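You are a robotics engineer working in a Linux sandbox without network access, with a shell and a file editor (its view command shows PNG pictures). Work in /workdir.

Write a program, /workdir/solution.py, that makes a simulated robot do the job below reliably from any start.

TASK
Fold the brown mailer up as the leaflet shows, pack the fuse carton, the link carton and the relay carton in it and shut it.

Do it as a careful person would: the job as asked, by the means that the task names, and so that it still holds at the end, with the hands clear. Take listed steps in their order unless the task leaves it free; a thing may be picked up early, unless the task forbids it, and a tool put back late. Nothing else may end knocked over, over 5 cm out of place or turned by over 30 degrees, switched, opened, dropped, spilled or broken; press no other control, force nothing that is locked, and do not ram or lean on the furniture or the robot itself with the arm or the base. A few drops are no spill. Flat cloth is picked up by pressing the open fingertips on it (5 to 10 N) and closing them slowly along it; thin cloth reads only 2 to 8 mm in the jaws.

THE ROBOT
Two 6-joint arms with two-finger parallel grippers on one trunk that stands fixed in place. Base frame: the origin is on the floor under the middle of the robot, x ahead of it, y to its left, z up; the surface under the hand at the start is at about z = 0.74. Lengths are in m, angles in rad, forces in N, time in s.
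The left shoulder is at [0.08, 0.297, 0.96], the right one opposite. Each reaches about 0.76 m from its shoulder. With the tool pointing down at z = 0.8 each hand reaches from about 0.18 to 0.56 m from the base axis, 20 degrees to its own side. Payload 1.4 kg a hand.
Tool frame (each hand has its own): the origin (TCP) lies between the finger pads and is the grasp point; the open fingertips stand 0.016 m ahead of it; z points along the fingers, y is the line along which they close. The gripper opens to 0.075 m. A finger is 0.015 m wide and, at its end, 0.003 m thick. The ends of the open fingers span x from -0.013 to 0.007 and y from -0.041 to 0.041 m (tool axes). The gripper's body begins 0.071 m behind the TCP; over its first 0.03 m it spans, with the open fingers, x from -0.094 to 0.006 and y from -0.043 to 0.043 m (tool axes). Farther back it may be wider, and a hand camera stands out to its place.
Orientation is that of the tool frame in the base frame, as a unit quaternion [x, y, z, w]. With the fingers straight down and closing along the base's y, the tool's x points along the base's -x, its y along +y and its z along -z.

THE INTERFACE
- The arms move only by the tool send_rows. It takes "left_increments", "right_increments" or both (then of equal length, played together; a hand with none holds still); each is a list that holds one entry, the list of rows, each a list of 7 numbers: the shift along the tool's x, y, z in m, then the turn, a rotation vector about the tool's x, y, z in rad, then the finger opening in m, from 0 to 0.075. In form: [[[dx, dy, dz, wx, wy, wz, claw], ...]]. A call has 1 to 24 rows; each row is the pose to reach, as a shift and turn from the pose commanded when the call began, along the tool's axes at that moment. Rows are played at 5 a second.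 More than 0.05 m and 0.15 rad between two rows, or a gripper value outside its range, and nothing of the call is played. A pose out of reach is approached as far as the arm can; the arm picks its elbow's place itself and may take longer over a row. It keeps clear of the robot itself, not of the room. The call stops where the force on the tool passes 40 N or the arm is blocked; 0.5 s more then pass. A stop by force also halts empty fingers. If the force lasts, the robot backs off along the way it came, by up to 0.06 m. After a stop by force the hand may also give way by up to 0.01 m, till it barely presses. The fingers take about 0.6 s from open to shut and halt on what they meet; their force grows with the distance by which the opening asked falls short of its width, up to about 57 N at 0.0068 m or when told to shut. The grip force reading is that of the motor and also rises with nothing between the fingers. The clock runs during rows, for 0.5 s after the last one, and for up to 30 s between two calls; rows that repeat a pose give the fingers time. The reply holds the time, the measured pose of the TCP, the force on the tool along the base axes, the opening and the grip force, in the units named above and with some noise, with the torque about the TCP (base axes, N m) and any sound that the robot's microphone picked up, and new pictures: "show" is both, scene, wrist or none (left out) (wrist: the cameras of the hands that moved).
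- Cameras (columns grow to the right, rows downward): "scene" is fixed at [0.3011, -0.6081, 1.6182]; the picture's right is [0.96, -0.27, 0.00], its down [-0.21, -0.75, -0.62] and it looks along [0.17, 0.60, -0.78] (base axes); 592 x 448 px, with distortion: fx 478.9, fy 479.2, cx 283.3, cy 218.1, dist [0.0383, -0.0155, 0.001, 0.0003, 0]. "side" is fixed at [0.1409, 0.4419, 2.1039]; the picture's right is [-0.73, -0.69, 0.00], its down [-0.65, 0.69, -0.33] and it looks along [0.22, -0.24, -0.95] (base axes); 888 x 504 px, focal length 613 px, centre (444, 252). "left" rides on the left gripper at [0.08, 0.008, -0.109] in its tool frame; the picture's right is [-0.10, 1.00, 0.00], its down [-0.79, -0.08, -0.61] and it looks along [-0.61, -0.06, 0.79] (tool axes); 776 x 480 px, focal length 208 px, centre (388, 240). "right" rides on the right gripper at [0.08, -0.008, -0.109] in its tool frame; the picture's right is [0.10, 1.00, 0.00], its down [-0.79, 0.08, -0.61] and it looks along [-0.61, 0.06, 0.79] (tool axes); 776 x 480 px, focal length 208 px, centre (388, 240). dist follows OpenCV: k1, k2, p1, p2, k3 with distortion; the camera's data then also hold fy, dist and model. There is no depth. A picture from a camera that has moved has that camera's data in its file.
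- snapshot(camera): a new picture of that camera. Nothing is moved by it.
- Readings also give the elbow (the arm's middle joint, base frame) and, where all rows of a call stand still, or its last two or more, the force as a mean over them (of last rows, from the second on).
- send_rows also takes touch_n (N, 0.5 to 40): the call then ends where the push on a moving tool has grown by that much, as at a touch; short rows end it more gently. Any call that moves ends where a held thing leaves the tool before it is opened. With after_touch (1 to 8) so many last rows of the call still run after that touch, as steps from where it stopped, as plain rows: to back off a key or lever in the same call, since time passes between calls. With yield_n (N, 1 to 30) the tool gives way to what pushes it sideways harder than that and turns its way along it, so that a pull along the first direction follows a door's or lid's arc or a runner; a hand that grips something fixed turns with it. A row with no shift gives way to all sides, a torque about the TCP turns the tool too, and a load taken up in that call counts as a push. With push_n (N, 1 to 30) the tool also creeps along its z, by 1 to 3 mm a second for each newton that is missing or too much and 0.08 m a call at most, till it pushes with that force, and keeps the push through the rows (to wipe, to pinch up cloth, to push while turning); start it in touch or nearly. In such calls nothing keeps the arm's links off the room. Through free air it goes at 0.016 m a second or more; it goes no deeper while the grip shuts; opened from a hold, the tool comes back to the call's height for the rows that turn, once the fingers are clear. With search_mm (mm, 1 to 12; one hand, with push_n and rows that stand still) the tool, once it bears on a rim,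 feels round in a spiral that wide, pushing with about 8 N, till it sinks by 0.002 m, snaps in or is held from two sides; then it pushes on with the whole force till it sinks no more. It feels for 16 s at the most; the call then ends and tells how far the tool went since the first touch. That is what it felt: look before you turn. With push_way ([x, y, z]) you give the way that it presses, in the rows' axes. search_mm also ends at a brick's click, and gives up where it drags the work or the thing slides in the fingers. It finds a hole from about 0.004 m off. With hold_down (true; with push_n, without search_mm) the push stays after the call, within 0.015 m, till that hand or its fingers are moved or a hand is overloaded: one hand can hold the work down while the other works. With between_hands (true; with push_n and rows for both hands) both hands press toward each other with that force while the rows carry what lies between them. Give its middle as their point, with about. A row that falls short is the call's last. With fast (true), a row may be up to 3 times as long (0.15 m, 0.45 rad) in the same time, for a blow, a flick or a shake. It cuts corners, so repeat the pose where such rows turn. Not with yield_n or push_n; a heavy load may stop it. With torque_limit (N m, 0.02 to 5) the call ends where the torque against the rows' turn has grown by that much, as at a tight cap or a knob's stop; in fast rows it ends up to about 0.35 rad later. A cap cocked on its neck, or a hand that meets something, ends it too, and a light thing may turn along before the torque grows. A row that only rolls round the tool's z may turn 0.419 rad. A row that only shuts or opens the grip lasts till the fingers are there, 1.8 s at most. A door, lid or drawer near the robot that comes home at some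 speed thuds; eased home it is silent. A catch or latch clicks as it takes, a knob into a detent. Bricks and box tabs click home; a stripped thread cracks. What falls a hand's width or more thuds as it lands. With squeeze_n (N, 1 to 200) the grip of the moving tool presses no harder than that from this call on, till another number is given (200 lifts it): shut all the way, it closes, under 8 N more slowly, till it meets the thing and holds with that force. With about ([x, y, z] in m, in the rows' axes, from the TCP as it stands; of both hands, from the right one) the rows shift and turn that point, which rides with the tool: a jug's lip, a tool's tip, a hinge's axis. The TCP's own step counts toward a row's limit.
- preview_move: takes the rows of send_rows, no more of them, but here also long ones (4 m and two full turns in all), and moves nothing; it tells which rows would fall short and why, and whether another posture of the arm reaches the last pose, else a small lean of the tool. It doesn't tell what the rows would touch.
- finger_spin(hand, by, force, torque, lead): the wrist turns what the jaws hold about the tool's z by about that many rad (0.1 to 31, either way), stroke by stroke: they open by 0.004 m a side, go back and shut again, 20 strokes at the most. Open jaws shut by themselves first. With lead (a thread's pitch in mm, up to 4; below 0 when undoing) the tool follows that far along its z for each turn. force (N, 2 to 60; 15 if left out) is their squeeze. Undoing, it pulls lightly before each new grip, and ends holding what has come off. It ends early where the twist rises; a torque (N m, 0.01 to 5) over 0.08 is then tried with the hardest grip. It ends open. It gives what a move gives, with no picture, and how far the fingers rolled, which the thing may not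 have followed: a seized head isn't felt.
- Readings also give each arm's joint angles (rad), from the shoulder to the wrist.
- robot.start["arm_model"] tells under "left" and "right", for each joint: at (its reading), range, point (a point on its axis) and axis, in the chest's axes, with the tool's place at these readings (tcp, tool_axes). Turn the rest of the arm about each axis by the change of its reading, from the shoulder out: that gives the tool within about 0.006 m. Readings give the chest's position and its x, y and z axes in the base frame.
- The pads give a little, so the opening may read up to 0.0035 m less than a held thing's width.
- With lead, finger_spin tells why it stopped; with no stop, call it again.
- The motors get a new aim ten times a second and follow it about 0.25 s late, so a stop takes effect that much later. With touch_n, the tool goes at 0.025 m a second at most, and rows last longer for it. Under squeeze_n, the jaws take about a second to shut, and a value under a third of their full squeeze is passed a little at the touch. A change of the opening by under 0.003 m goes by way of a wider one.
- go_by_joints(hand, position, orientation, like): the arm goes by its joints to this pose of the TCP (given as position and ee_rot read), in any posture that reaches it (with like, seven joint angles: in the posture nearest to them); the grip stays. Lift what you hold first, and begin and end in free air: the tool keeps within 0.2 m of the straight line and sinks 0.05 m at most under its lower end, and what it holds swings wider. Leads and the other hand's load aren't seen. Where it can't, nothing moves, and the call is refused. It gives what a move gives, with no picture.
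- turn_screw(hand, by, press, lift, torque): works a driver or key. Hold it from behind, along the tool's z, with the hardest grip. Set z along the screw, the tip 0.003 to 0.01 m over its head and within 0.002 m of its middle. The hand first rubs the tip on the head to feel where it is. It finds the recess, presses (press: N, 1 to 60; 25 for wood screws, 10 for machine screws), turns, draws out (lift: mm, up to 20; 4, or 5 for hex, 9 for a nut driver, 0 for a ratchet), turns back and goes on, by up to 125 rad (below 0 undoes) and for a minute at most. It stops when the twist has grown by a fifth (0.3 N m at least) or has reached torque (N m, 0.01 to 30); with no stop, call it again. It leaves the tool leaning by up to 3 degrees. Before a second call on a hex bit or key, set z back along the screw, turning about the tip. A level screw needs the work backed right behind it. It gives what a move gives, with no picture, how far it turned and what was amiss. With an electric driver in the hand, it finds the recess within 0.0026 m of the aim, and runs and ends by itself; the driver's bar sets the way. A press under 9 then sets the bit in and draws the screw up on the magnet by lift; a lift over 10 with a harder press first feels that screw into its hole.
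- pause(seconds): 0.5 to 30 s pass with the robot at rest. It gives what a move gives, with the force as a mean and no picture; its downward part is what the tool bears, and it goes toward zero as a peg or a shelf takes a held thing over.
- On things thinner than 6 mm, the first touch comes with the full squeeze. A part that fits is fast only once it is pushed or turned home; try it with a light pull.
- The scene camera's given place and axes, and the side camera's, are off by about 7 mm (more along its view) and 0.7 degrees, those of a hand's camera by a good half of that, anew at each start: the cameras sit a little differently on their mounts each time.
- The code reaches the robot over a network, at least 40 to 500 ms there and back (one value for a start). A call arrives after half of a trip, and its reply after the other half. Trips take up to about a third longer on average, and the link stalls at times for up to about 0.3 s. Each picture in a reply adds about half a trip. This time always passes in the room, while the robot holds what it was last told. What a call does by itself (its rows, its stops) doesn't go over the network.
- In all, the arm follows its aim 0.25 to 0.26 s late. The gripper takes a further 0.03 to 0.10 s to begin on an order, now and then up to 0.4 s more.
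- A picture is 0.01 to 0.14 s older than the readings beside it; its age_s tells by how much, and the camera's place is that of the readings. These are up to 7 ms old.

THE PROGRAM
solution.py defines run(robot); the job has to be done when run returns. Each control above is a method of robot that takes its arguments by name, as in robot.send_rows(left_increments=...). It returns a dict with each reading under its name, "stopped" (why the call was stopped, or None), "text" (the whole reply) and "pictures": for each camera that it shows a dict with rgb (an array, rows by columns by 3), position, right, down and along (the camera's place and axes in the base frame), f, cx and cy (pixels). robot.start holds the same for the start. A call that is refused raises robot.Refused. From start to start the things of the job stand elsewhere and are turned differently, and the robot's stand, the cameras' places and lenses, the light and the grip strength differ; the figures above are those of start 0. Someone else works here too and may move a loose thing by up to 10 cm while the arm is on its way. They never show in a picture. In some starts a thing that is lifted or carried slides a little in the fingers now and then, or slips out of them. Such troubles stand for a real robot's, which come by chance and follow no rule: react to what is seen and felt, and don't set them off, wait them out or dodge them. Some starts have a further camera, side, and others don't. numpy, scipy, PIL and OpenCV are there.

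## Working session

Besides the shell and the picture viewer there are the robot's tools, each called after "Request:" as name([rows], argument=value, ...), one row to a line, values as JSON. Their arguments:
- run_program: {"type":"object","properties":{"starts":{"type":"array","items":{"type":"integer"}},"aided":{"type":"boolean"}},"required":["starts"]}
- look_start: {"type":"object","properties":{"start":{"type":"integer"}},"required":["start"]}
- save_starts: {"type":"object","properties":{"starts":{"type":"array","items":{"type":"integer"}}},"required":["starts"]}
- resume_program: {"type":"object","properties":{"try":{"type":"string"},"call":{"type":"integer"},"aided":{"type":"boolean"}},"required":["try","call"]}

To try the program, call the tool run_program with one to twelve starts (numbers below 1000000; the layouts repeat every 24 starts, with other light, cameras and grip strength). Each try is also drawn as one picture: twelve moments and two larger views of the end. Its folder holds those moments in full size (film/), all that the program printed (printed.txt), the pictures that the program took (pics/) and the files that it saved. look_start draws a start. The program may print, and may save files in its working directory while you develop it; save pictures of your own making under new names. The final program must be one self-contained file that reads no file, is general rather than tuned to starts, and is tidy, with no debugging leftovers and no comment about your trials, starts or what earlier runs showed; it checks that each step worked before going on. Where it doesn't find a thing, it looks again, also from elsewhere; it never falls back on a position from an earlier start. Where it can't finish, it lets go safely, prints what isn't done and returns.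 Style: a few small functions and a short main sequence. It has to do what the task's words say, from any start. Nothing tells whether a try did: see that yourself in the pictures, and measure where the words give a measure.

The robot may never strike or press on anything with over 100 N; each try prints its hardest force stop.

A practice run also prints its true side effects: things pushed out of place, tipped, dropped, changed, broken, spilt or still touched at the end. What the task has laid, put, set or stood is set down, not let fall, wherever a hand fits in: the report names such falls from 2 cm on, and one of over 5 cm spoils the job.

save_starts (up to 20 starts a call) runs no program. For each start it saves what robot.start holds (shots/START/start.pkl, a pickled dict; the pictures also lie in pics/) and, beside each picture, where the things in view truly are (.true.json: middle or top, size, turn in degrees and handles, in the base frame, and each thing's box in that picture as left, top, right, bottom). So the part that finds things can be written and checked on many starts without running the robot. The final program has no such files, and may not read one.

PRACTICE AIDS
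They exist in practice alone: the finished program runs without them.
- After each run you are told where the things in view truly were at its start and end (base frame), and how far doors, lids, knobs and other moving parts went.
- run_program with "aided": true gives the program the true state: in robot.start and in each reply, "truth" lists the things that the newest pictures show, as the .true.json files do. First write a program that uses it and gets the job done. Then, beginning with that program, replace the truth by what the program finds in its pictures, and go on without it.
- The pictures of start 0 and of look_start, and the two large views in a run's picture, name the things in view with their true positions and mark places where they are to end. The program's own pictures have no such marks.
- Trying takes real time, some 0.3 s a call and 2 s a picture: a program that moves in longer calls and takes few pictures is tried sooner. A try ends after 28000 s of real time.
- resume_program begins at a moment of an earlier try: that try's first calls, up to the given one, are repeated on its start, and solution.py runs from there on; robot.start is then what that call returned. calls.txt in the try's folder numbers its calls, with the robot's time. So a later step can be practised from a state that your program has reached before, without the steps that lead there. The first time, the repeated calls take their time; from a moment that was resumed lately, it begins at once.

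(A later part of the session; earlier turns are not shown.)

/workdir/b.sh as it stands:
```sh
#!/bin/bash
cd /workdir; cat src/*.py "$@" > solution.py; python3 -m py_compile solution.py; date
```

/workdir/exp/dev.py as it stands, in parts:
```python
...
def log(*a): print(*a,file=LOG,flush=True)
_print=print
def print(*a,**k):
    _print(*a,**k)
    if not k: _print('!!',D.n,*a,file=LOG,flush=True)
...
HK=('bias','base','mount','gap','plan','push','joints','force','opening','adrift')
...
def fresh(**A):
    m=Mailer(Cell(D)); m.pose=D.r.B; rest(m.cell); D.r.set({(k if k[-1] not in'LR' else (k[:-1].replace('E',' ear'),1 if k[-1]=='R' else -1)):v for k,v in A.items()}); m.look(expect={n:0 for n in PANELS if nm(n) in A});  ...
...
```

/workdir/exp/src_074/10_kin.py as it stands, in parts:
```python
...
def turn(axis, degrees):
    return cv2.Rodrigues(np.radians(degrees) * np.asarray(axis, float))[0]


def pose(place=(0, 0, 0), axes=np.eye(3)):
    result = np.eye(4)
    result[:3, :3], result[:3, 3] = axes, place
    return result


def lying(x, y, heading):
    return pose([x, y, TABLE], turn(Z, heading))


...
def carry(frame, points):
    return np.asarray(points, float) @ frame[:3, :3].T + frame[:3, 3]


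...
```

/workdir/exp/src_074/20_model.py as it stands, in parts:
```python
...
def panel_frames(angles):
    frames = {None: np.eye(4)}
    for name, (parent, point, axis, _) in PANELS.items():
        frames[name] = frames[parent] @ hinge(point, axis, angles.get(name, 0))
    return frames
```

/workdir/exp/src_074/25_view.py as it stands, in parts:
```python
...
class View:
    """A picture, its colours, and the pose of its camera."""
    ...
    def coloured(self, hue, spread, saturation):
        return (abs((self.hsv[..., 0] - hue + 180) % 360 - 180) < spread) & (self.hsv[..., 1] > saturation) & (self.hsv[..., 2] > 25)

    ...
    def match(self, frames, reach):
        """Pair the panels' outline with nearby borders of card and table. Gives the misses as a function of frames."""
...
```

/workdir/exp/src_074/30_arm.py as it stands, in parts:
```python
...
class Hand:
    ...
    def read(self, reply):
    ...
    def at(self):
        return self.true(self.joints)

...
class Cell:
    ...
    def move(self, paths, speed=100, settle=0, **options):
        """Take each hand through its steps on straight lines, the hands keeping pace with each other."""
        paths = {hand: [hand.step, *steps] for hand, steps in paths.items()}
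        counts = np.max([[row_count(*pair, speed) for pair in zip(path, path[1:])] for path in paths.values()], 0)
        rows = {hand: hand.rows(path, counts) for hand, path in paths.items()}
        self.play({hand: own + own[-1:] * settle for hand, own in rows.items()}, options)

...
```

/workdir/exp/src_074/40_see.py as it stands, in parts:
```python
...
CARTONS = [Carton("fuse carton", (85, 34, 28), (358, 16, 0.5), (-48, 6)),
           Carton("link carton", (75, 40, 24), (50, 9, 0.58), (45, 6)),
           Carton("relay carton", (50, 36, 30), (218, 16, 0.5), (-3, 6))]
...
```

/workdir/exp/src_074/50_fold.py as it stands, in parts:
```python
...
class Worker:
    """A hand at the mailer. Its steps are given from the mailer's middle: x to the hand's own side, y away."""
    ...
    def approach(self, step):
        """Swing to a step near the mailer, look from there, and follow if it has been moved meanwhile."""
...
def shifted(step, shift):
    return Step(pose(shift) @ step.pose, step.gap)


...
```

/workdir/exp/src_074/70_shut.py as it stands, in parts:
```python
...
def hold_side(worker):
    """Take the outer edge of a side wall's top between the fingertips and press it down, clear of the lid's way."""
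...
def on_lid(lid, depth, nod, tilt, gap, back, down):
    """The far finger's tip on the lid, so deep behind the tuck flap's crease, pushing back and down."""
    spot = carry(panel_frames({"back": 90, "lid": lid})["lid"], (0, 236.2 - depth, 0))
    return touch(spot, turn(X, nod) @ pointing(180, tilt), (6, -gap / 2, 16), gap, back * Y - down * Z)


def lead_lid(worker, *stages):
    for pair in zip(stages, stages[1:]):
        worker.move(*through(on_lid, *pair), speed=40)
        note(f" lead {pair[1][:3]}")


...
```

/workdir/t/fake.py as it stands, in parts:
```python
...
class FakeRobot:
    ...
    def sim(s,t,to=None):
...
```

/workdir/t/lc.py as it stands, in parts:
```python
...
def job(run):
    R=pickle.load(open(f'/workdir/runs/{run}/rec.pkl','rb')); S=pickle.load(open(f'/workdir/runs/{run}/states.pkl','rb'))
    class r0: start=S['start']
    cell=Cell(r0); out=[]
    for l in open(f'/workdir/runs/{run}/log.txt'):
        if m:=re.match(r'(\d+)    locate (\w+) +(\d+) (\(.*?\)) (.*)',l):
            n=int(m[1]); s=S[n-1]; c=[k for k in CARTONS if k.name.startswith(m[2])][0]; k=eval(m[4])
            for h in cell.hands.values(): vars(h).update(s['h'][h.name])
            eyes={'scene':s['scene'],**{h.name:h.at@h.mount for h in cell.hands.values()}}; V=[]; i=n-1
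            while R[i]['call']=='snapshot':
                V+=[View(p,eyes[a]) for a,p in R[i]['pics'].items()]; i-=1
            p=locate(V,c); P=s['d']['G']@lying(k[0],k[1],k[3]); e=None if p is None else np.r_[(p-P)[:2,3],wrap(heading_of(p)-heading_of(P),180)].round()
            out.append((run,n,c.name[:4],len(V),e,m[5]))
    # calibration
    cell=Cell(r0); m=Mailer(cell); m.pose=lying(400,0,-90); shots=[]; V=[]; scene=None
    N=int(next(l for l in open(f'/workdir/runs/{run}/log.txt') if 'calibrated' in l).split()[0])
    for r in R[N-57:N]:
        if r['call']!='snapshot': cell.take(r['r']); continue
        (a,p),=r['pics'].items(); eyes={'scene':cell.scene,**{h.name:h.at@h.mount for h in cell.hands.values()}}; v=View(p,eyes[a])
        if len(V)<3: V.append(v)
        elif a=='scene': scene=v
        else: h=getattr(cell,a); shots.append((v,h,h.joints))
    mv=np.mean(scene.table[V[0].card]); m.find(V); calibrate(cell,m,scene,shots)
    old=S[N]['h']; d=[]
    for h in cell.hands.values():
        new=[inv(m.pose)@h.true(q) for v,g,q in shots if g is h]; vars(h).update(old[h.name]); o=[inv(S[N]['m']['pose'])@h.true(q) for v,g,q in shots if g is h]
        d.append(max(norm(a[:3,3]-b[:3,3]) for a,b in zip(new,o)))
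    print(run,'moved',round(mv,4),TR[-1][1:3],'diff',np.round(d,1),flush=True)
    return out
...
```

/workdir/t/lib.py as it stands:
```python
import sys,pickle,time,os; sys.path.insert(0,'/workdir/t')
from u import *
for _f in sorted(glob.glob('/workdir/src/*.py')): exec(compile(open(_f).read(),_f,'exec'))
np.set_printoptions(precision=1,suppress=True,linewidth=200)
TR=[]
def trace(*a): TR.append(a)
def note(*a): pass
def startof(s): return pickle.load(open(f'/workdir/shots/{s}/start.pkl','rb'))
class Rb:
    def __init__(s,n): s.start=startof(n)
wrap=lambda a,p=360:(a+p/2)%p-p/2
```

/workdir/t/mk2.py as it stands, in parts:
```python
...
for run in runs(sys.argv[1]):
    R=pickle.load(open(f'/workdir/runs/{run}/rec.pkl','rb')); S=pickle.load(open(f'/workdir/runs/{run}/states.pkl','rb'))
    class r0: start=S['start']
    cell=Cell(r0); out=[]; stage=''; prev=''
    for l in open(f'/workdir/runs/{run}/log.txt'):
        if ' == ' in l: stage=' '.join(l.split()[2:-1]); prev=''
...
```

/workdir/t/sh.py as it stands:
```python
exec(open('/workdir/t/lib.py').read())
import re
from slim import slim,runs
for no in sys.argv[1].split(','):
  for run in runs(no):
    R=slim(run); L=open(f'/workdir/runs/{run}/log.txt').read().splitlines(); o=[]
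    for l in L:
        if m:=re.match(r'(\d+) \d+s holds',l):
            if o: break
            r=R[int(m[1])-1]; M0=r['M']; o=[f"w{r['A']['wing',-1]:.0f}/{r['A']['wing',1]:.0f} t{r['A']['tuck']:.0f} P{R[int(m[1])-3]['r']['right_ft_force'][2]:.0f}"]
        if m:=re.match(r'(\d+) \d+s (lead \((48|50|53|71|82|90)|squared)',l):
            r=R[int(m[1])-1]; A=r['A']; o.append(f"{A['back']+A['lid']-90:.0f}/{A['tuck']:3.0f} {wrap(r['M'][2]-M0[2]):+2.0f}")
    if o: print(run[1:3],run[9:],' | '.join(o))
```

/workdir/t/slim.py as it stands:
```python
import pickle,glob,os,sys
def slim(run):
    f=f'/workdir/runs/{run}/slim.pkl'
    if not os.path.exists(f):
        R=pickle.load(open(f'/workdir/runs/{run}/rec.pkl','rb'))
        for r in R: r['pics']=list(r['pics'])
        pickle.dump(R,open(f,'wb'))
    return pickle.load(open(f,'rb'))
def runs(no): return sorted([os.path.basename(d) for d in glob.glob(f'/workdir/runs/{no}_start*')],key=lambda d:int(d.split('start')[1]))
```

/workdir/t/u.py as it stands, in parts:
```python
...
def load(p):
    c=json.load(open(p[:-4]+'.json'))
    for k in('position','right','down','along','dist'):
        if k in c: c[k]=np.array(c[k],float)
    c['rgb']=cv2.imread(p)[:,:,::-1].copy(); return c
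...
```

```bash
cd /workdir && python3 t/sh.py 066,069,072; grep -h "lead (53\|lead (71" runs/074*/log.txt runs/072*/log.txt | sed -E 's/^[0-9]+ [0-9]+s lead //; s/\([0-9]{3}[^)]*\)//' | cut -c1-80 | sort | head -50; cat t/fake.py
```

```text
66 25 w93/99 t54 P14 | 38/ 61 +5 | 41/ 97 +5 | 49/116 +5 | 70/116 +4 | 74/110 +3 | 88/ 86 +3 | 92/ 86 +4
66 26 w97/98 t52 P12 | 38/ 58 +0 | 46/ 86 +0 | 54/104 +0 | 68/115 +0 | 75/103 +0 | 86/ 88 +0 | 92/ 88 +2
66 27 w97/98 t52 P12 | 41/ 56 +6 | 49/ 90 +6 | 55/101 +0 | 66/107 -3 | 76/ 97 -3 | 87/ 87 -3 | 92/ 87 +0
66 28 w95/96 t52 P15 | 44/ 58 +1 | 51/ 87 +1 | 57/110 +1 | 72/115 +1 | 80/104 +1 | 92/ 88 +1 | 92/ 89 +3
66 29 w98/98 t51 P13 | 39/ 57 +1 | 46/ 83 +1 | 54/104 +1 | 65/114 +0 | 75/ 96 -1 | 86/ 88 -1 | 92/ 88 +2
66 31 w99/97 t53 P13 | 38/ 59 +0 | 45/ 86 +0 | 48/113 +0 | 66/115 +0 | 75/ 98 +0 | 86/ 88 +0 | 92/ 88 +3
66 32 w98/95 t53 P15 | 37/ 60 +2 | 43/ 90 +2 | 51/110 +2 | 69/115 +2 | 73/110 +2 | 87/ 88 +2 | 92/ 88 +3
66 33 w99/98 t52 P14 | 45/ 58 +1 | 51/ 85 +1 | 59/104 +1 | 74/113 +1 | 80/100 +1 | 93/ 88 +1 | 92/ 88 +3
66 34 w97/99 t52 P10 | 45/ 59 +6 | 49/ 97 +6 | 56/116 +4 | 77/116 +4 | 83/107 +4 | 97/ 83 +4 | 92/ 87 +4
69 36 w99/96 t53 P12 | 36/ 61 +3 | 41/ 92 +3 | 48/115 +3 | 67/116 +3 | 74/104 +3 | 86/ 88 +3 | 92/ 88 +5
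69 37 w98/85 t53 P14 | 45/ 60 +3 | 52/ 89 +3 | 60/110 +3 | 77/116 +3 | 82/111 +3 | 94/ 87 +3 | 92/ 87 +4
69 38 w98/99 t54 P17 | 38/ 60 +2 | 44/ 87 +2 | 50/109 +2 | 68/115 +2 | 74/ 99 +2 | 86/ 88 +2 | 92/ 88 +3
69 39 w99/98 t54 P13 | 47/ 56 +9 | 58/ 89 +9 | 68/ 90 -1 | 79/ 86 -5 | 83/ 58 -6 | 88/ 44 -6 | 55/ 41 -2
69 40 w99/99 t52 P15 | 39/ 57 +1 | 46/ 84 +1 | 53/104 +1 | 63/116 +0 | 74/ 99 +0 | 87/ 88 +0 | 92/ 88 +2
69 43 w99/97 t53 P13 | 36/ 61 +5 | 42/ 94 +5 | 50/116 +5 | 72/115 +4 | 76/113 +4 | 78/104 +4 | 92/ 89 +4
69 44 w98/98 t53 P12 | 45/ 59 +1 | 52/ 88 +1 | 60/106 +1 | 74/116 +0 | 81/ 98 -2 | 94/ 87 -2 | 92/ 87 +2
69 45 w98/98 t54 P14 | 36/ 62 +3 | 42/ 94 +3 | 48/116 +3 | 70/116 +3 | 76/107 +3 | 88/ 85 +3 | 92/ 88 +4
69 47 w98/95 t51 P14 | 45/ 58 +3 | 51/ 87 +3 | 58/108 +3 | 74/115 +3 | 82/103 +2 | 93/ 88 +2 | 92/ 88 +5
72 49 w99/97 t0 P20 | 36/ 53 +0 | 35/ 52 +0 | 34/ 52 +0 | 39/ 57 +0 | 45/ 66 +0
72 50 w98/98 t1 P26 | 37/ 59 +0 | 44/ 87 +0 | 51/106 +0 | 68/114 +0
72 51 w99/98 t1 P18 | 38/ 60 +0 | 44/ 87 +0 | 50/112 +0 | 66/116 +0 | 74/ 99 -2 | 87/ 88 -2 | 92/ 88 +0
72 52 w99/90 t0 P20 | 38/ 57 +0 | 45/ 84 +0 | 53/105 +0 | 66/112 +0 | 73/101 +0
72 53 w100/95 t0 P23 | 37/ 59 +0 | 44/ 86 +0 | 51/109 +0 | 68/113 +0 | 71/106 +0 | 92/ 88 +0 | 92/ 88 +2
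72 55 w97/98 t-1 P18 | 44/ 59 +0 | 52/ 84 +0 | 59/103 +0
72 56 w98/97 t2 P22 | 44/ 58 +0 | 51/ 85 +0 | 54/114 +0 | 71/116 +0 | 79/103 +0 | 92/ 88 +0 | 92/ 88 +1
72 57 w99/96 t-0 P22 | 45/ 58 +0 | 52/ 85 +0 | 59/101 +0
72 58 w99/89 t0 P21 | 37/ 59 +0 | 44/ 86 +0 | 51/108 +0 | 67/113 +0 | 74/102 +0 | 92/ 88 +0 | 92/ 88 +0
72 59 w98/97 t1 P20 | 37/ 58 +0 | 44/ 84 +0 | 52/100 +0 | 67/111 +0 | 72/102 +0 | 85/ 88 +0 | 92/ 88 +2
(53, 36, 28) l e[-1 -8 -5] F[-1 -6 2] g44.8  lid=58 tuck=100
(53, 36, 28) l e[-1 -9 -4] F[0 -3 4] g42.2  lid=62 tuck=94
(53, 36, 28) l e[0 -8 -3] F[-1 -3 5] g41.8  lid=56 tuck=105
(53, 36, 28) l e[0 -9 -3] F[-1 -4 3] g44.7  lid=58 tuck=100
(53, 36, 28) l e[0 -9 -4] F[0 -2 4] g42.0  lid=58 tuck=98
(53, 36, 28) l e[1 -10 -4] F[-2 -6 2] g45.4  lid=58 tuck=101
(53, 36, 28) l e[1 -3 -1] F[-1 -2 5] g41.3  lid=52 tuck=114
(53, 36, 28) l e[1 -6 -2] F[0 -2 3] g40.8  lid=54 tuck=108
(53, 36, 28) l e[1 -6 -3] F[2 -1 2] g42.6  lid=55 tuck=108
(53, 36, 28) l e[1 -7 -3] F[-1 -5 4] g42.5  lid=57 tuck=109
(53, 36, 28) l e[1 -9 -3] F[0 -4 4] g41.5  lid=58 tuck=105
(53, 36, 28) l e[1 -9 -4] F[0 -6 2] g41.9  lid=56 tuck=105
(53, 36, 28) l e[1 -9 -5] F[-2 -5 4] g45.8  lid=58 tuck=103
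(53, 36, 28) l e[1 13 5] F[0 -1 2] g74.8  lid=39
(53, 36, 28) l e[2 -5 -2] F[0 0 4] g40.1  lid=55 tuck=112
(53, 36, 28) l e[2 -7 -4] F[-3 -6 2] g42.3  lid=56 tuck=108
(53, 36, 28) l e[2 -8 -3] F[0 -4 4] g42.4  lid=56 tuck=107
(53, 36, 28) l e[2 -8 -5] F[-2 -6 5] g42.0  lid=59 tuck=105
(53, 36, 28) l e[2 -9 -1] F[0 -4 5] g40.3  tuck=106 lid=57
(53, 36, 28) l e[2 -9 -3] F[-1 -5 5] g41.5  lid=57 tuck=108
(53, 36, 28) l e[2 -9 -4] F[1 -2 4] g42.0  lid=58 tuck=101
(53, 36, 28) l e[2 11 5] F[-2 -1 2] g75.0  
(53, 36, 28) l e[3 0 7] F[-11  0 13] g41.4  lid=23
(53, 36, 28) l e[3 21 21] F[-11 -1 14] g40.9  
(53, 36, 28) l e[4 33 32] F[-10  1 16] g40.6  outerR=90 rimR=96 innerR=85
(71, 37, 44) l e[0 -4 -1] F[-4 -8 10] g41.9  lid=77 tuck=84
(71, 37, 44) l e[0 -4 -2] F[1 -3 3] g41.8  lid=72 tuck=112
(71, 37, 44) l e[0 0 -1] F[-1 -4 4] g45.2  lid=69 tuck=110
(71, 37, 44) l e[1 -2 -1] F[-1 -2 3] g40.5  lid=70 tuck=116
(71, 37, 44) l e[1 -2 -1] F[0 -3 2] g40.0  lid=69 tuck=115
(71, 37, 44) l e[1 -3 -2] F[-3 -5 2] g42.0  lid=73 tuck=111
(71, 37, 44) l e[1 -3 -3] F[-1 -3 5] g42.5  lid=74 tuck=113
(71, 37, 44) l e[1 -3 -3] F[0 -4 7] g42.0  lid=72 tuck=112
(71, 37, 44) l e[1 -6 -2] F[0 -4 5] g41.8  lid=72 tuck=110
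(71, 37, 44) l e[2 -2 -1] F[3 0 -1] g41.0  lid=70 tuck=116
(71, 37, 44) l e[2 -3 -1] F[-1 -4 6] g41.8  lid=73 tuck=112
(71, 37, 44) l e[2 -3 -2] F[0 -5 5] g42.3  lid=72 tuck=113
(71, 37, 44) l e[2 -4 -1] F[-3 -8 9] g42.2  innerR=90 lid=72 tuck=92
(71, 37, 44) l e[2 -4 -2] F[0 -5 7] g41.1  lid=74 tuck=111
(71, 37, 44) l e[2 -4 -3] F[0 -4 6] g42.3  lid=73 tuck=113
(71, 37, 44) l e[2 -5 -1] F[0 -5 4] g41.1  lid=74 tuck=114
(71, 37, 44) l e[2 24 14] F[-4 -3 12] g74.8  lid=44 tuck=57
(71, 37, 44) l e[27 29 60] F[-13 -7 26] g39.9  
(71, 37, 44) l e[3 -4 -2] F[0 -5 4] g42.3  tuck=114 lid=73
(71, 37, 44) l e[3 23 14] F[-5 -2 11] g75.0  lid=44 tuck=60
(71, 37, 44) l e[34 -3 37] F[-13 -1 33] g40.2  wingR=77 rimR=96 innerR=84
(71, 37, 44) l e[4 -4 -2] F[0 -3 5] g42.0  lid=71 tuck=109
# local mujoco stand-in for the robot and the blank (dev only)
import sys,pickle,os,mujoco,traceback; sys.path.insert(0,'/workdir/t')
from u import *
FD='/tmp/fake'+os.environ.get('FD',''); os.makedirs(FD,exist_ok=True); os.chdir(FD)
exec(compile(open('/workdir/solution.py').read(),'/workdir/solution.py','exec')); exec(open('/workdir/t/geo.py').read())
SAG=SAG*0; EL=np.radians(float(os.environ.get('EL',19)))
f3=lambda v:' '.join('%.6g'%x for x in np.ravel(v))
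LONG={'front':'front wall','back':'back wall','lid':'lid','tuck':'tuck flap','outer':'outer wall','rim':'wall top','inner':'inner wall','wing':'lid wing','front ear':'front ear','back ear':'back ear'}
sn=lambda n:n if isinstance(n,str) else n[0].replace(' ','_')+'LR'[n[1]>0]
class FakeRobot:
    Refused=RuntimeError; fake=True
    def __init__(s,n,B=None):
        s.start=pickle.load(open(f'/workdir/shots/{n}/start.pkl','rb')); T=truth(n); t=T['brown mailer']
        s.B=B if B is not None else pose([t['centre'][0]*1000,t['centre'][1]*1000,740],turn(Z,t['yaw']))
        s.H={h:Hand(h,s.start) for h in('left','right')}; A=[];W=[];ACT=[];EQ=[]; s.V={}
        def geom(name,v,at): A.append(f'<mesh name="{name}" vertex="{f3(v/1000)}"/>'); s.V[name]=v; return f'<geom name="{name}" type="mesh" mesh="{name}" {at}/>'
        for k,(hn,h) in enumerate(s.H.items()):
            ch=h.chain; P=arm_parts(h,ch.home,0); c=hn[0].upper(); at=f'contype="{2<<k}" conaffinity="{1+(4>>k)}" friction="0.45" mass="0"'
            own={2:['fore'],3:['m5','l4'],5:['body','motor','cam','rod']}
            for j in range(6):
                kp=STIFFNESS[j]; W.append(f'<body gravcomp="1"><inertial pos="{f3(ch.points[j]/1000)}" mass="0.4" diaginertia="1e-3 1e-3 1e-3"/><joint name="{c}{j}" pos="{f3(ch.points[j]/1000)}" axis="{f3(ch.axes[j])}" damping="{kp*.05}" frictionloss="{.3 if j<3 else .04}"/>'+''.join(geom(c+p,P[p],at) for p in own.get(j,[])))
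                ACT.append(f'<position joint="{c}{j}" kp="{kp}"/>')
            for g in(1,-1):
                pad=carry(ch.tool,box((-7,6),(-g*.15,g*1),(15.5,-14)))
                W.append(f'<body gravcomp="1"><inertial pos="{f3(ch.tool[:3,3]/1000)}" mass="0.1" diaginertia="1e-4 1e-4 1e-4"/><joint name="{c}g{g}" type="slide" axis="{f3(g*ch.tool[:3,1])}" damping="400" armature="1"/>'+geom(c+"f%+d"%g,P["f%+d"%g],at.replace("0.45",os.environ.get("MU","0.9")))+geom(c+'F%+d'%g,P['F%+d'%g],at)+geom(c+'p%+d'%g,pad,at.replace('0.45',os.environ.get('MU','1')))+'</body>')
            ACT.append(f'<position joint="{c}g1" kp="33000" forcerange="-114 114"/>'); EQ.append(f'<joint joint1="{c}g1" joint2="{c}g-1" solref="0.004 1" solimp="0.99 0.999 0.001"/>'); W.append('</body>'*6)
        def panel(n):
            par,pt,ax,o=PANELS[n]; o=np.where(np.abs(o)==62,o*66/62,o); v=carry(s.B,np.r_[np.c_[o,0*o[:,0]],np.c_[o,0*o[:,0]+3]]); ln=np.ptp(o@ax[:2])
            j='<freejoint name="box"/>' if par is None else f'<joint name="{sn(n)}" pos="{f3(carry(s.B,pt)/1000)}" axis="{f3(s.B[:3,:3]@ax)}" stiffness="{ln*.007}" damping="{ln*5e-5}" armature="3e-5" range="-60 178"/>'
            return f'<body name="{sn(n)}">{j}'+geom(sn(n),v,'density="260" friction="0.4" contype="1" conaffinity="7"')+''.join(panel(k) for k in PANELS if PANELS[k][0]==n)+'</body>'
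        W.append(panel('floor')); s.K={}
        for k,sp in zip(CARTONS,[(530,385),(530,-385),(470,462)]):
            t=T[k.name]; s.K[k.name]=F=lying(t['centre'][0]*1000,t['centre'][1]*1000,t['yaw']) if B is None else lying(*sp,0)
            W.append(f'<body name="{k.name}"><freejoint/>'+geom(k.name.split()[0],carry(F,CORNERS*k.size),'density="600" friction="0.4" contype="1" conaffinity="7"')+'</body>')
        W.append(geom('table',box((270,950),(-650,650),(700,740)),'friction="0.65" contype="1" conaffinity="7"')+geom('beam',box((-80,150),(-400,400),(830,895)),'contype="1" conaffinity="7"'))
        s.m=m=mujoco.MjModel.from_xml_string(f'<mujoco><option timestep="0.001" integrator="implicitfast" cone="elliptic" impratio="10"><flag multiccd="enable"/></option><default><geom solref="0.003 1" solimp="0.98 0.999 0.0005"/></default><asset>{"".join(A)}</asset><worldbody>{"".join(W)}</worldbody><equality>{"".join(EQ)}</equality><actuator>{"".join(ACT)}</actuator></mujoco>')
        import copy; s.m2=copy.copy(m); s.m2.geom_margin[m.geom_contype>1]=.012; s.m2.opt.enableflags=0; s.d2=mujoco.MjData(s.m2); s.near={}; s.gn=[m.geom(i).name for i in range(m.ngeom)]
        s.d=d=mujoco.MjData(m); s.names=[n for n in PANELS if n!='floor']; s.adr=np.array([m.joint(sn(n)).qposadr[0] for n in s.names])
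        s.jid=[m.joint(sn(n)).id for n in s.names]; s.k0=m.jnt_stiffness[s.jid].copy()
        d.qpos[[6,7,14,15]]=.0375; d.ctrl[[6,13]]=.0375; s.frames=[]; s.con={}; s.sim(.1); s.start={**s.start,**s.reply(),'pictures':s.start['pictures']}
    def sim(s,t,to=None):
        m,d=s.m,s.d; c0=d.ctrl.copy(); n=int(t/.005); f=np.zeros(6)
        for i in range(n):
            if to is not None: d.ctrl[:]=c0+(to-c0)*(i+1)/n
            mujoco.mj_step(m,d,5); q=d.qpos[s.adr]; m.qpos_spring[s.adr]=np.clip(m.qpos_spring[s.adr],np.minimum(.72*(q-EL),.58*q),np.maximum(q*1.8,q*.72)+EL)
            m.jnt_stiffness[s.jid]=np.minimum(m.jnt_stiffness[s.jid],s.k0*np.interp(np.degrees(q),[11,16],[1,.16*float(os.environ.get('KS',1))]))
            for sd in s.lat:
                for nme in('outer','rim','inner'): j=s.names.index((nme,sd)); m.qpos_spring[s.adr[j]]=np.pi/2; m.jnt_stiffness[s.jid[j]]=3
            if i%10==9:
                for sd in(1,-1):
                    if sd not in s.lat and q[s.names.index(('inner',sd))]>1 and norm(carry(panel_frames(dict(zip(s.names,np.degrees(q))))['inner',sd],(sd*233.5,0,1.5))-(sd*96.6,0,4.2))<2: s.lat+=(sd,); s.snd='click'
                now={}
                for k in np.nonzero(m.geom_contype[d.contact.geom].max(1)>1)[0]:
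                    mujoco.mj_contactForce(m,d,k,f); key='/'.join(sorted(m.geom(g).name for g in d.contact.geom[k])); now[key]=now.get(key,0)+f[0]
                for k,v in now.items(): s.con[k]=max(s.con.get(k,0),v)
        s.d2.qpos[:]=d.qpos; mujoco.mj_kinematics(s.m2,s.d2); mujoco.mj_collision(s.m2,s.d2)
        for (a,b),x in zip(s.d2.contact.geom,s.d2.contact.dist):
            if m.geom_contype[a]<m.geom_contype[b]: a,b=b,a
            if m.geom_contype[a]>1 and s.gn[a][1]!='p': key=s.gn[a].rstrip('+-1')+'/'+s.gn[b]; s.near[key]=min(s.near.get(key,99),x*1000)
    def report(s):
        F={}
        for k,v in s.allcon.items():
            k='/'.join(x[0]+'f' if x[1:2]=='p' and x[0] in 'LR' else x.rstrip('+-1') for x in k.split('/')); F[k]=max(F.get(k,0),v)
        t=' '.join(f'{k}:{F[k]:.0f}N' if k in F else f'{k}:{v:.0f}' for k,v in sorted(s.near.items(),key=lambda x:x[1]) if v<9); s.near={}; s.allcon={}; return t
    allcon={}
    def reply(s):
        for k,v in s.con.items(): s.allcon[k]=max(s.allcon.get(k,0),v)
        d=s.d; r=dict(clock=round(d.time,1),pictures={},stopped=None,text='',con=' '.join(f'{k}:{v:.0f}' for k,v in s.con.items() if v>.1)); s.con={}
        del r['con']
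        for k,(hn,h) in enumerate(s.H.items()):
            q=h.chain.home+d.qpos[8*k:8*k+6]; T,Jc=h.chain.forward(q); J=np.zeros(7); J[h.chain.used]=q
            w=-np.linalg.solve(Jc.T,d.actuator_force[7*k:7*k+6])
            r.update({hn+'_joint angles':J,hn+'_position':T[:3,3]/1000,hn+'_ee_rot':Rotation.from_matrix(T[:3,:3]).as_quat(),hn+'_finger_gap':2*d.qpos[8*k+6],hn+'_ft_force':w[:3]*1000,hn+'_gripper_force':round(-d.actuator_force[7*k+6]/2,1)})
        b=d.body('floor'); s.now=F=pose(b.xpos*1000,b.xmat.reshape(3,3))@s.B
        r['truth']=[dict(name='brown mailer',centre=(carry(F,(0,0,1.5))/1000).round(3).tolist(),yaw=round(np.degrees(np.arctan2(F[1,0],F[0,0]))),tilt=round(np.degrees(np.arccos(min(1,F[2,2])))))]
        r['truth']+=[dict(name='brown mailer '+(LONG[n] if isinstance(n,str) else ('left ','right ')[n[1]>0]+LONG[n[0]]),now=round(float(np.degrees(d.qpos[a])),1)) for n,a in zip(s.names,s.adr)]
        for n,F in s.K.items():
            b=d.body(n); F=pose(b.xpos*1000,b.xmat.reshape(3,3))@F; r['truth'].append(dict(name=n,centre=(F[:3,3]/1000).tolist(),yaw=heading_of(F),tilt=round(np.degrees(np.arccos(min(1,F[2,2]))))))
        r['text']=s.snd; s.snd=''
        return r
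    snd=''; lat=()
    def send_rows(s,**k):
        c0=s.d.ctrl.copy(); rows={i:k[hn+'_increments'][0] for i,hn in enumerate(s.H) if hn+'_increments' in k}
        for n in range(len(next(iter(rows.values())))):
            to=s.d.ctrl.copy()
            for i,rr in rows.items():
                ch=list(s.H.values())[i].chain; T=ch.forward(ch.home+c0[7*i:7*i+6])[0]@nudge(np.array(rr[n][:6])*[1000,1000,1000,1,1,1])
                w=offset(ch.forward(ch.home+to[7*i:7*i+6])[0],T); assert norm(w[:3])<50 and norm(w[3:])<.15,w
                to[7*i:7*i+6]=ch.inverse(T,ch.home+to[7*i:7*i+6])-ch.home; to[7*i+6]=rr[n][6]/2 if rr[n][6]>0 else -.002
                if 'squeeze_n' in k: s.m.actuator_forcerange[7*i+6]=np.array([-2,2])*min(57,k['squeeze_n'])
            s.sim(.2,to)
        s.sim(.4); s.frames.append({n:carry(pose(1000*s.d.xpos[b],s.d.xmat[b].reshape(3,3)),v) for n,v in s.V.items() for b in[s.m.geom(n).bodyid[0]]}); return s.reply()
    def pause(s,**k): s.sim(.3); return s.reply()
    def snapshot(s,**k): return s.reply()
    def set(s,angles):
        for n,a in angles.items(): i=s.adr[s.names.index(n)]; s.d.qpos[i]=s.m.qpos_spring[i]=np.radians(a)
if __name__=='__main__':
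    a=[float(x) for x in sys.argv[2:]]
    R=FakeRobot(int(sys.argv[1]),pose([a[0],a[1],740],turn(Z,a[2])) if a else None)
    try: run(R); print('dry run ok')
    except Exception: _print(''.join(traceback.format_exc().splitlines(True)[3:]).replace('  File "/workdir/solution.py", ','').replace('~','').replace('^',''))
    pickle.dump((R.B,R.frames),open('frames.pkl','wb'))
```

```bash
cd /workdir && cat > exp/f4.py <<'EOF'
VAR=eval(os.environ['VAR'])
def go():
    import mujoco
    r=D.r; d=r.d
    for k in CARTONS:
        F=r.B@pose([*k.place,3.1],turn(Z,90))@inv(r.K[k.name]); a=r.m.body(k.name).jntadr[0]; a=r.m.jnt_qposadr[a]; d.qpos[a:a+7]=np.r_[F[:3,3]/1000,np.roll(Rotation.from_matrix(F[:3,:3]).as_quat(),1)]
    m=fresh(front=89,back=87,lid=-2,tuck=53,frontEL=90,frontER=90,backEL=90,backER=90,outerL=90,outerR=90,rimL=90,rimR=90,innerL=90,innerR=90,wingL=99,wingR=99)
    w=Worker(m,-1); hold_side(w.other); m.angles.update(lid=-2); start=(-22,12,8,46,1,0,0)
    w.approach(shifted(on_lid(*start),[145,0,25])); w.move(shifted(on_lid(*start),25*Z),on_lid(*start),speed=60); lead_lid(w,start,(30,12,0,47,1,0,0))
    keep=copy.deepcopy((d.qpos.copy(),d.qvel.copy(),d.ctrl.copy(),r.m.qpos_spring.copy(),r.m.jnt_stiffness.copy(),{k:getattr(w.hand,k) for k in HK},m.pose)); T=[]; sim=r.sim
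    def s2(t,to=None):
        sim(t,to); A=dict(zip(r.names,np.degrees(d.qpos[r.adr]))); T.append([A['back']+A['lid']-90,A['tuck'],*carry(panel_frames(A)['tuck'],(0,293.3,0))[1:]])
    r.sim=s2
    for v in VAR:
        _print(v)
        for e in eval(os.environ.get('ERR','[(0,0),(-4,0),(4,0),(0,3),(0,-3),(-4,3)]')):
            d.qpos[:],d.qvel[:],d.ctrl[:],r.m.qpos_spring[:],r.m.jnt_stiffness[:],H,P=copy.deepcopy(keep); vars(w.hand).update(H); m.pose=P@pose([0,*e]); T.clear(); o=[]; last=(30,12,0,47,1,0,0); r.allcon={}
            for st in v: lead_lid(w,last,st); last=st; o.append(f'{T[-1][0]:.0f}/{T[-1][1]:.0f} l{w.hand.lag:.0f}')
            A=np.array(T); i=np.argmax(A[:,3]<66); y=np.interp(-66,-A[i-1:i+1,3],A[i-1:i+1,2])
            _print('   ',e,' | '.join(o[1:]),f' clear {y+57.5:.1f} in {A[A[:,3]<35,2].max() if (A[:,3]<35).any() else 0:.0f}',D.M[:3],' '.join(f'{k}:{x:.0f}' for k,x in r.allcon.items() if k[0]=='L' and x>.5))
EOF
./b.sh exp/dev.py exp/f4.py; export VAR="[[(47,12,-5,48,1,0,0),(48,14,-5,48,52,0,0),(50,26,19,46,50,1,1.5),(53,36,28,39,42,2,2.5),(71,37,44,29,42,2.5,2),(82,36,20,27,38,1,2)],[(45,12,-5,48,1,0,0),(46,14,-5,48,52,0,0),(47,26,17,46,50,1.5,1.5),(49,36,26,40,42,3.5,3),(71,37,44,29,42,3,2),(82,36,20,27,38,1,2)],[(47,12,-5,48,1,0,0),(48,14,-5,48,52,0,0),(50,26,19,46,50,1.5,1.5),(51,37,28,40,41,3.5,3),(71,37,44,29,42,2.5,2),(82,36,20,27,38,1,2)]]"; (MU=.5 python3 t/fake.py 22 425 0 -90 > /tmp/o1 &  FD=2 MU=.35 KS=1.3 python3 t/fake.py 22 425 0 -90 > /tmp/o2; wait); cat /tmp/o1 /tmp/o2
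```

```text
[(47, 12, -5, 48, 1, 0, 0), (48, 14, -5, 48, 52, 0, 0), (50, 26, 19, 46, 50, 1, 1.5), (53, 36, 28, 39, 42, 2, 2.5), (71, 37, 44, 29, 42, 2.5, 2), (82, 36, 20, 27, 38, 1, 2)]
    (0, 0) 46/54 l2 | 54/84 l6 | 61/97 l9 | 75/105 l2 | 82/89 l1  clear 0.5 in -54 (425, 3, -90) 
    (-4, 0) 48/54 l2 | 55/80 l5 | 62/91 l8 | 73/102 l3 | 82/89 l2  clear -4.4 in -59 (425, 3, -90) 
    (4, 0) 45/58 l1 | 54/87 l7 | 60/104 l8 | 75/109 l4 | 83/88 l2  clear 7.1 in -48 (426, 3, -90) 
    (0, 3) 45/54 l2 | 52/84 l5 | 59/97 l8 | 74/102 l4 | 80/90 l2  clear 0.9 in -57 (425, 3, -90) 
    (0, -3) 48/55 l2 | 56/84 l6 | 63/97 l9 | 76/109 l2 | 84/87 l1  clear -2.5 in -42 (425, 3, -90) 
    (-4, 3) 47/54 l2 | 53/80 l4 | 60/91 l8 | 73/99 l3 | 80/89 l3  clear -4.9 in -59 (425, 3, -90) 
[(45, 12, -5, 48, 1, 0, 0), (46, 14, -5, 48, 52, 0, 0), (47, 26, 17, 46, 50, 1.5, 1.5), (49, 36, 26, 40, 42, 3.5, 3), (71, 37, 44, 29, 42, 3, 2), (82, 36, 20, 27, 38, 1, 2)]
    (0, 0) 45/56 l1 | 51/86 l4 | 55/106 l4 | 73/106 l2 | 82/90 l1  clear 9.2 in -52 (425, 3, -90) 
    (-4, 0) 46/54 l2 | 51/83 l4 | 56/100 l4 | 74/102 l1 | 82/88 l3  clear 3.1 in -57 (425, 3, -90) 
    (4, 0) 44/59 l1 | 50/89 l5 | 53/112 l4 | 73/111 l3 | 83/88 l1  clear 14.6 in -46 (426, 3, -90) 
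    (0, 3) 43/55 l2 | 49/86 l4 | 53/106 l3 | 73/104 l3 | 80/91 l1  clear 8.6 in -58 (425, 3, -90) 
    (0, -3) 46/57 l1 | 53/86 l5 | 57/107 l4 | 74/109 l2 | 84/88 l1  clear 9.7 in -49 (425, 3, -90) 
    (-4, 3) 45/54 l2 | 49/83 l3 | 54/100 l3 | 73/99 l2 | 80/90 l3  clear 2.6 in -59 (425, 3, -90) 
[(47, 12, -5, 48, 1, 0, 0), (48, 14, -5, 48, 52, 0, 0), (50, 26, 19, 46, 50, 1.5, 1.5), (51, 37, 28, 40, 41, 3.5, 3), (71, 37, 44, 29, 42, 2.5, 2), (82, 36, 20, 27, 38, 1, 2)]
    (0, 0) 46/54 l2 | 54/85 l5 | 57/107 l5 | 74/106 l2 | 82/89 l1  clear 10.0 in -52 (425, 3, -90) 
    (-4, 0) 48/54 l2 | 54/82 l4 | 59/101 l5 | 74/102 l1 | 82/88 l2  clear 3.9 in -58 (425, 3, -90) 
    (4, 0) 45/58 l1 | 53/88 l5 | 56/113 l5 | 74/110 l3 | 83/88 l2  clear 15.7 in -46 (425, 3, -90) 
    (0, 3) 45/54 l2 | 52/85 l4 | 55/107 l4 | 73/103 l4 | 80/91 l1  clear 9.3 in -58 (425, 3, -90) 
    (0, -3) 48/55 l2 | 56/85 l5 | 59/108 l5 | 75/109 l2 | 84/88 l1  clear 10.7 in -49 (425, 3, -90) 
    (-4, 3) 47/54 l2 | 52/82 l3 | 57/101 l4 | 73/99 l2 | 80/89 l3  clear 3.0 in -60 (425, 3, -90) 
dry run ok
[(47, 12, -5, 48, 1, 0, 0), (48, 14, -5, 48, 52, 0, 0), (50, 26, 19, 46, 50, 1, 1.5), (53, 36, 28, 39, 42, 2, 2.5), (71, 37, 44, 29, 42, 2.5, 2), (82, 36, 20, 27, 38, 1, 2)]
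    (0, 0) 46/55 l2 | 55/82 l7 | 63/92 l11 | 75/104 l3 | 81/88 l3  clear -3.9 in -56 (425, 3, -90) 
    (-4, 0) 47/53 l3 | 55/79 l6 | 63/88 l10 | 77/83 l14 | 85/60 l4  clear -8.0 in -87 (428, 2, -91) 
    (4, 0) 45/58 l1 | 54/84 l8 | 61/99 l11 | 75/108 l4 | 82/88 l2  clear 2.3 in -47 (426, 3, -90) 
    (0, 3) 45/54 l2 | 53/82 l6 | 61/93 l10 | 74/101 l5 | 79/88 l3  clear -2.9 in -59 (425, 3, -90) 
    (0, -3) 48/56 l2 | 57/82 l7 | 62/94 l9 | 75/107 l5 | 83/87 l3  clear -5.4 in -53 (425, 3, -90) 
    (-4, 3) 46/53 l3 | 53/79 l5 | 61/88 l9 | 74/80 l12 | 83/61 l4  clear -7.6 in -88 (428, 2, -91) 
[(45, 12, -5, 48, 1, 0, 0), (46, 14, -5, 48, 52, 0, 0), (47, 26, 17, 46, 50, 1.5, 1.5), (49, 36, 26, 40, 42, 3.5, 3), (71, 37, 44, 29, 42, 3, 2), (82, 36, 20, 27, 38, 1, 2)]
    (0, 0) 44/56 l2 | 51/84 l6 | 56/103 l6 | 74/105 l3 | 82/89 l3  clear 5.9 in -54 (425, 3, -90) 
    (-4, 0) 45/53 l3 | 51/81 l5 | 58/96 l6 | 74/101 l2 | 81/89 l4  clear -0.8 in -60 (425, 3, -90) 
    (4, 0) 44/60 l1 | 51/86 l6 | 54/109 l6 | 74/109 l4 | 82/88 l2  clear 12.0 in -49 (426, 3, -90) 
    (0, 3) 43/56 l2 | 49/84 l5 | 54/102 l6 | 73/102 l5 | 79/89 l3  clear 5.4 in -59 (425, 3, -90) 
    (0, -3) 46/57 l2 | 53/84 l6 | 58/103 l7 | 75/108 l2 | 84/87 l2  clear 6.0 in -52 (425, 3, -90) 
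    (-4, 3) 44/53 l3 | 50/81 l4 | 56/96 l6 | 73/98 l3 | 79/89 l5  clear -1.0 in -61 (425, 3, -90) 
[(47, 12, -5, 48, 1, 0, 0), (48, 14, -5, 48, 52, 0, 0), (50, 26, 19, 46, 50, 1.5, 1.5), (51, 37, 28, 40, 41, 3.5, 3), (71, 37, 44, 29, 42, 2.5, 2), (82, 36, 20, 27, 38, 1, 2)]
    (0, 0) 46/55 l2 | 54/83 l6 | 59/104 l7 | 74/105 l3 | 81/88 l3  clear 6.5 in -55 (425, 3, -90) 
    (-4, 0) 47/53 l3 | 54/80 l5 | 60/97 l8 | 74/100 l2 | 81/88 l4  clear -0.2 in -60 (425, 3, -90) 
    (4, 0) 45/58 l1 | 54/85 l7 | 57/110 l7 | 74/109 l4 | 82/88 l2  clear 12.7 in -49 (426, 3, -90) 
    (0, 3) 45/54 l2 | 52/83 l5 | 56/104 l6 | 74/102 l5 | 79/89 l3  clear 6.0 in -59 (425, 3, -90) 
    (0, -3) 48/56 l2 | 56/83 l6 | 61/103 l8 | 75/108 l2 | 84/87 l2  clear 5.4 in -48 (425, 3, -90) 
    (-4, 3) 46/53 l3 | 53/80 l4 | 58/97 l7 | 74/97 l3 | 79/89 l5  clear -0.4 in -61 (425, 3, -90) 
dry run ok
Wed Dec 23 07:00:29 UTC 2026
```

```bash
cd /workdir && ls runs/074_start63/pics | sed -n '40,52p' | tr '\n' ' '; python3 - <<'EOF'
exec(open('/workdir/t/lib.py').read())
R=pickle.load(open('/workdir/runs/074_start63/rec.pkl','rb')); S=pickle.load(open('/workdir/runs/074_start63/states.pkl','rb'))
class r0: start=S['start']
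cell=Cell(r0); s=S[101]
for h in cell.hands.values(): vars(h).update(s['h'][h.name])
eyes={'scene':s['scene'],**{h.name:h.at@h.mount for h in cell.hands.values()}}; ims=[]
for i in 100,101:
    for a,p in R[i]['pics'].items():
        v=View(p,eyes[a]); c=CARTONS[2]
        sides, label = v.coloured(*c.colour), (v.cover == 0) & (v.hsv[..., 2] > 125)
        im=p['rgb'][...,::-1].copy(); m=np.uint8(np.dstack([sides,label,v.card])*255); ims.append(cv2.resize(np.r_[im,m],None,fx=.8,fy=.8)[:716])
cv2.imwrite('/workdir/v/a.jpg',np.concatenate(ims,1))
EOF
```

```text
052_right.png 056_right.json 056_right.png 060_right.json 060_right.png 063_right.json 063_right.png 067_scene.json 067_scene.png 070_scene.json 070_scene.png 071_left.json 071_left.png 
```

View /workdir/v/a.jpg

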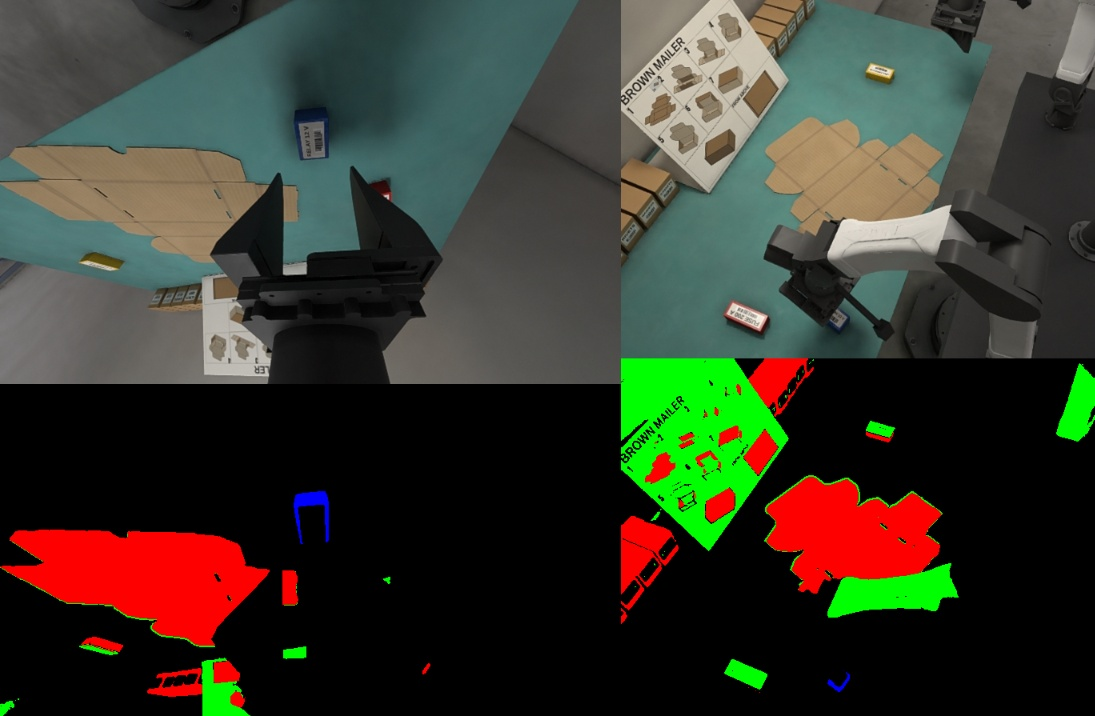

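```bash
cd /workdir && cat > t/mk3.py <<'EOF'
# extracts all carton looks: /tmp/cart/RUN.pkl
exec(open('/workdir/t/lib.py').read())
import re
from slim import runs
os.makedirs('/tmp/cart',exist_ok=True)
for no in sys.argv[1].split(','):
  for run in runs(no):
    R=pickle.load(open(f'/workdir/runs/{run}/rec.pkl','rb')); S=pickle.load(open(f'/workdir/runs/{run}/states.pkl','rb'))
    class r0: start=S['start']
    cell=Cell(r0); out=[]
    for l in open(f'/workdir/runs/{run}/log.txt'):
        if m:=re.match(r'(\d+)    locate (\w+) +(\d+) (\(.*?\)) (.*)',l):
            n=int(m[1]); s=S[n-1]; c=[k.name.startswith(m[2]) for k in CARTONS].index(True); k=eval(m[4])
            for h in cell.hands.values(): vars(h).update(s['h'][h.name])
            eyes={'scene':s['scene'],**{h.name:h.at@h.mount for h in cell.hands.values()}}; V=[]; i=n-1
            while R[i]['call']=='snapshot' and len(V)<int(m[3]):
                V+=[(p,eyes[a]) for a,p in R[i]['pics'].items()]; i-=1
            out.append(dict(run=run,n=n,c=c,V=V,P=s['d']['G']@lying(k[0],k[1],k[3]),k=k))
    pickle.dump(out,open(f'/tmp/cart/{run}.pkl','wb'))
    o=[]
    for a in 'scene','left','right':
        v=View(S['start']['pictures'][a],np.eye(4)); o.append('%3.0f/%3.0f'%(np.median(v.hsv[...,2][v.table]),np.median(v.hsv[...,2][v.card])))
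    print(run[9:],*o,end=' | ')
EOF
python3 -W ignore t/mk3.py 065,066,069,072,074; python3 t/mk2.py 074 >/dev/null
```

```text
12 114/147 133/168 158/199 | 13 108/144 118/152 125/151 | 14 138/173 131/165 139/175 | 15 130/162 119/157 122/159 | 16 116/159 129/174 136/180 | 17 124/165 152/200 120/159 | 18 113/153 120/163 121/166 | 19 145/195 145/200 133/172 | 20 132/172 139/187 153/198 | 21 164/207 157/209 160/213 | 24 130/167 137/171 116/145 | 25 136/176 126/164 121/157 | 26 129/142 144/182 135/164 | 27 143/172 108/142 153/191 | 28 116/152 119/162 134/180 | 29 130/165 144/187 158/201 | 30 105/136 129/182 128/171 | 31 145/185 110/148 137/170 | 32 121/161 138/185 134/175 | 33 116/149 129/168 124/164 | 34 135/171 157/194 126/150 | 35 101/132 127/172 145/192 | 36 132/174 131/168 154/199 | 37 116/147 136/176 145/187 | 38 145/174 126/160 156/192 | 39 140/171 143/178 170/203 | 40 106/133 139/189 148/184 | 41 121/154 127/169 136/176 | 42 112/149 118/165 135/187 | 43 126/166 139/190 138/187 | 44 140/180 128/173 121/159 | 45 138/174 147/190 134/175 | 46 133/171 133/175 134/174 | 47 133/173 144/193 147/198 | 48 127/156 136/172 150/185 | 49 115/149 116/153 137/165 | 50 138/176 145/184 136/174 | 51 128/156 151/193 123/149 | 52 131/169 180/233 142/187 | 53 124/153 130/165 118/149 | 54 131/167 144/193 145/189 | 55 131/167 128/163 122/150 | 56 157/192 134/185 152/201 | 57 150/189 136/175 160/203 | 58 148/185 152/187 136/170 | 59 115/148 108/149 125/171 | 60 132/170 151/190 170/213 | 61 124/156 118/154 117/154 | 62 121/161 132/172 140/180 | 63 117/155 121/158 136/181 | 64 136/164 130/172 138/176 | 65 148/187 147/196 149/194 | 66 135/166 128/179 140/183 | 67 101/135 140/187 118/148 | 68 105/143 136/188 121/167 | 69 147/189 120/158 154/202 | 70 116/146 153/205 142/188 | 71 131/170 125/164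 125/165 | 
```

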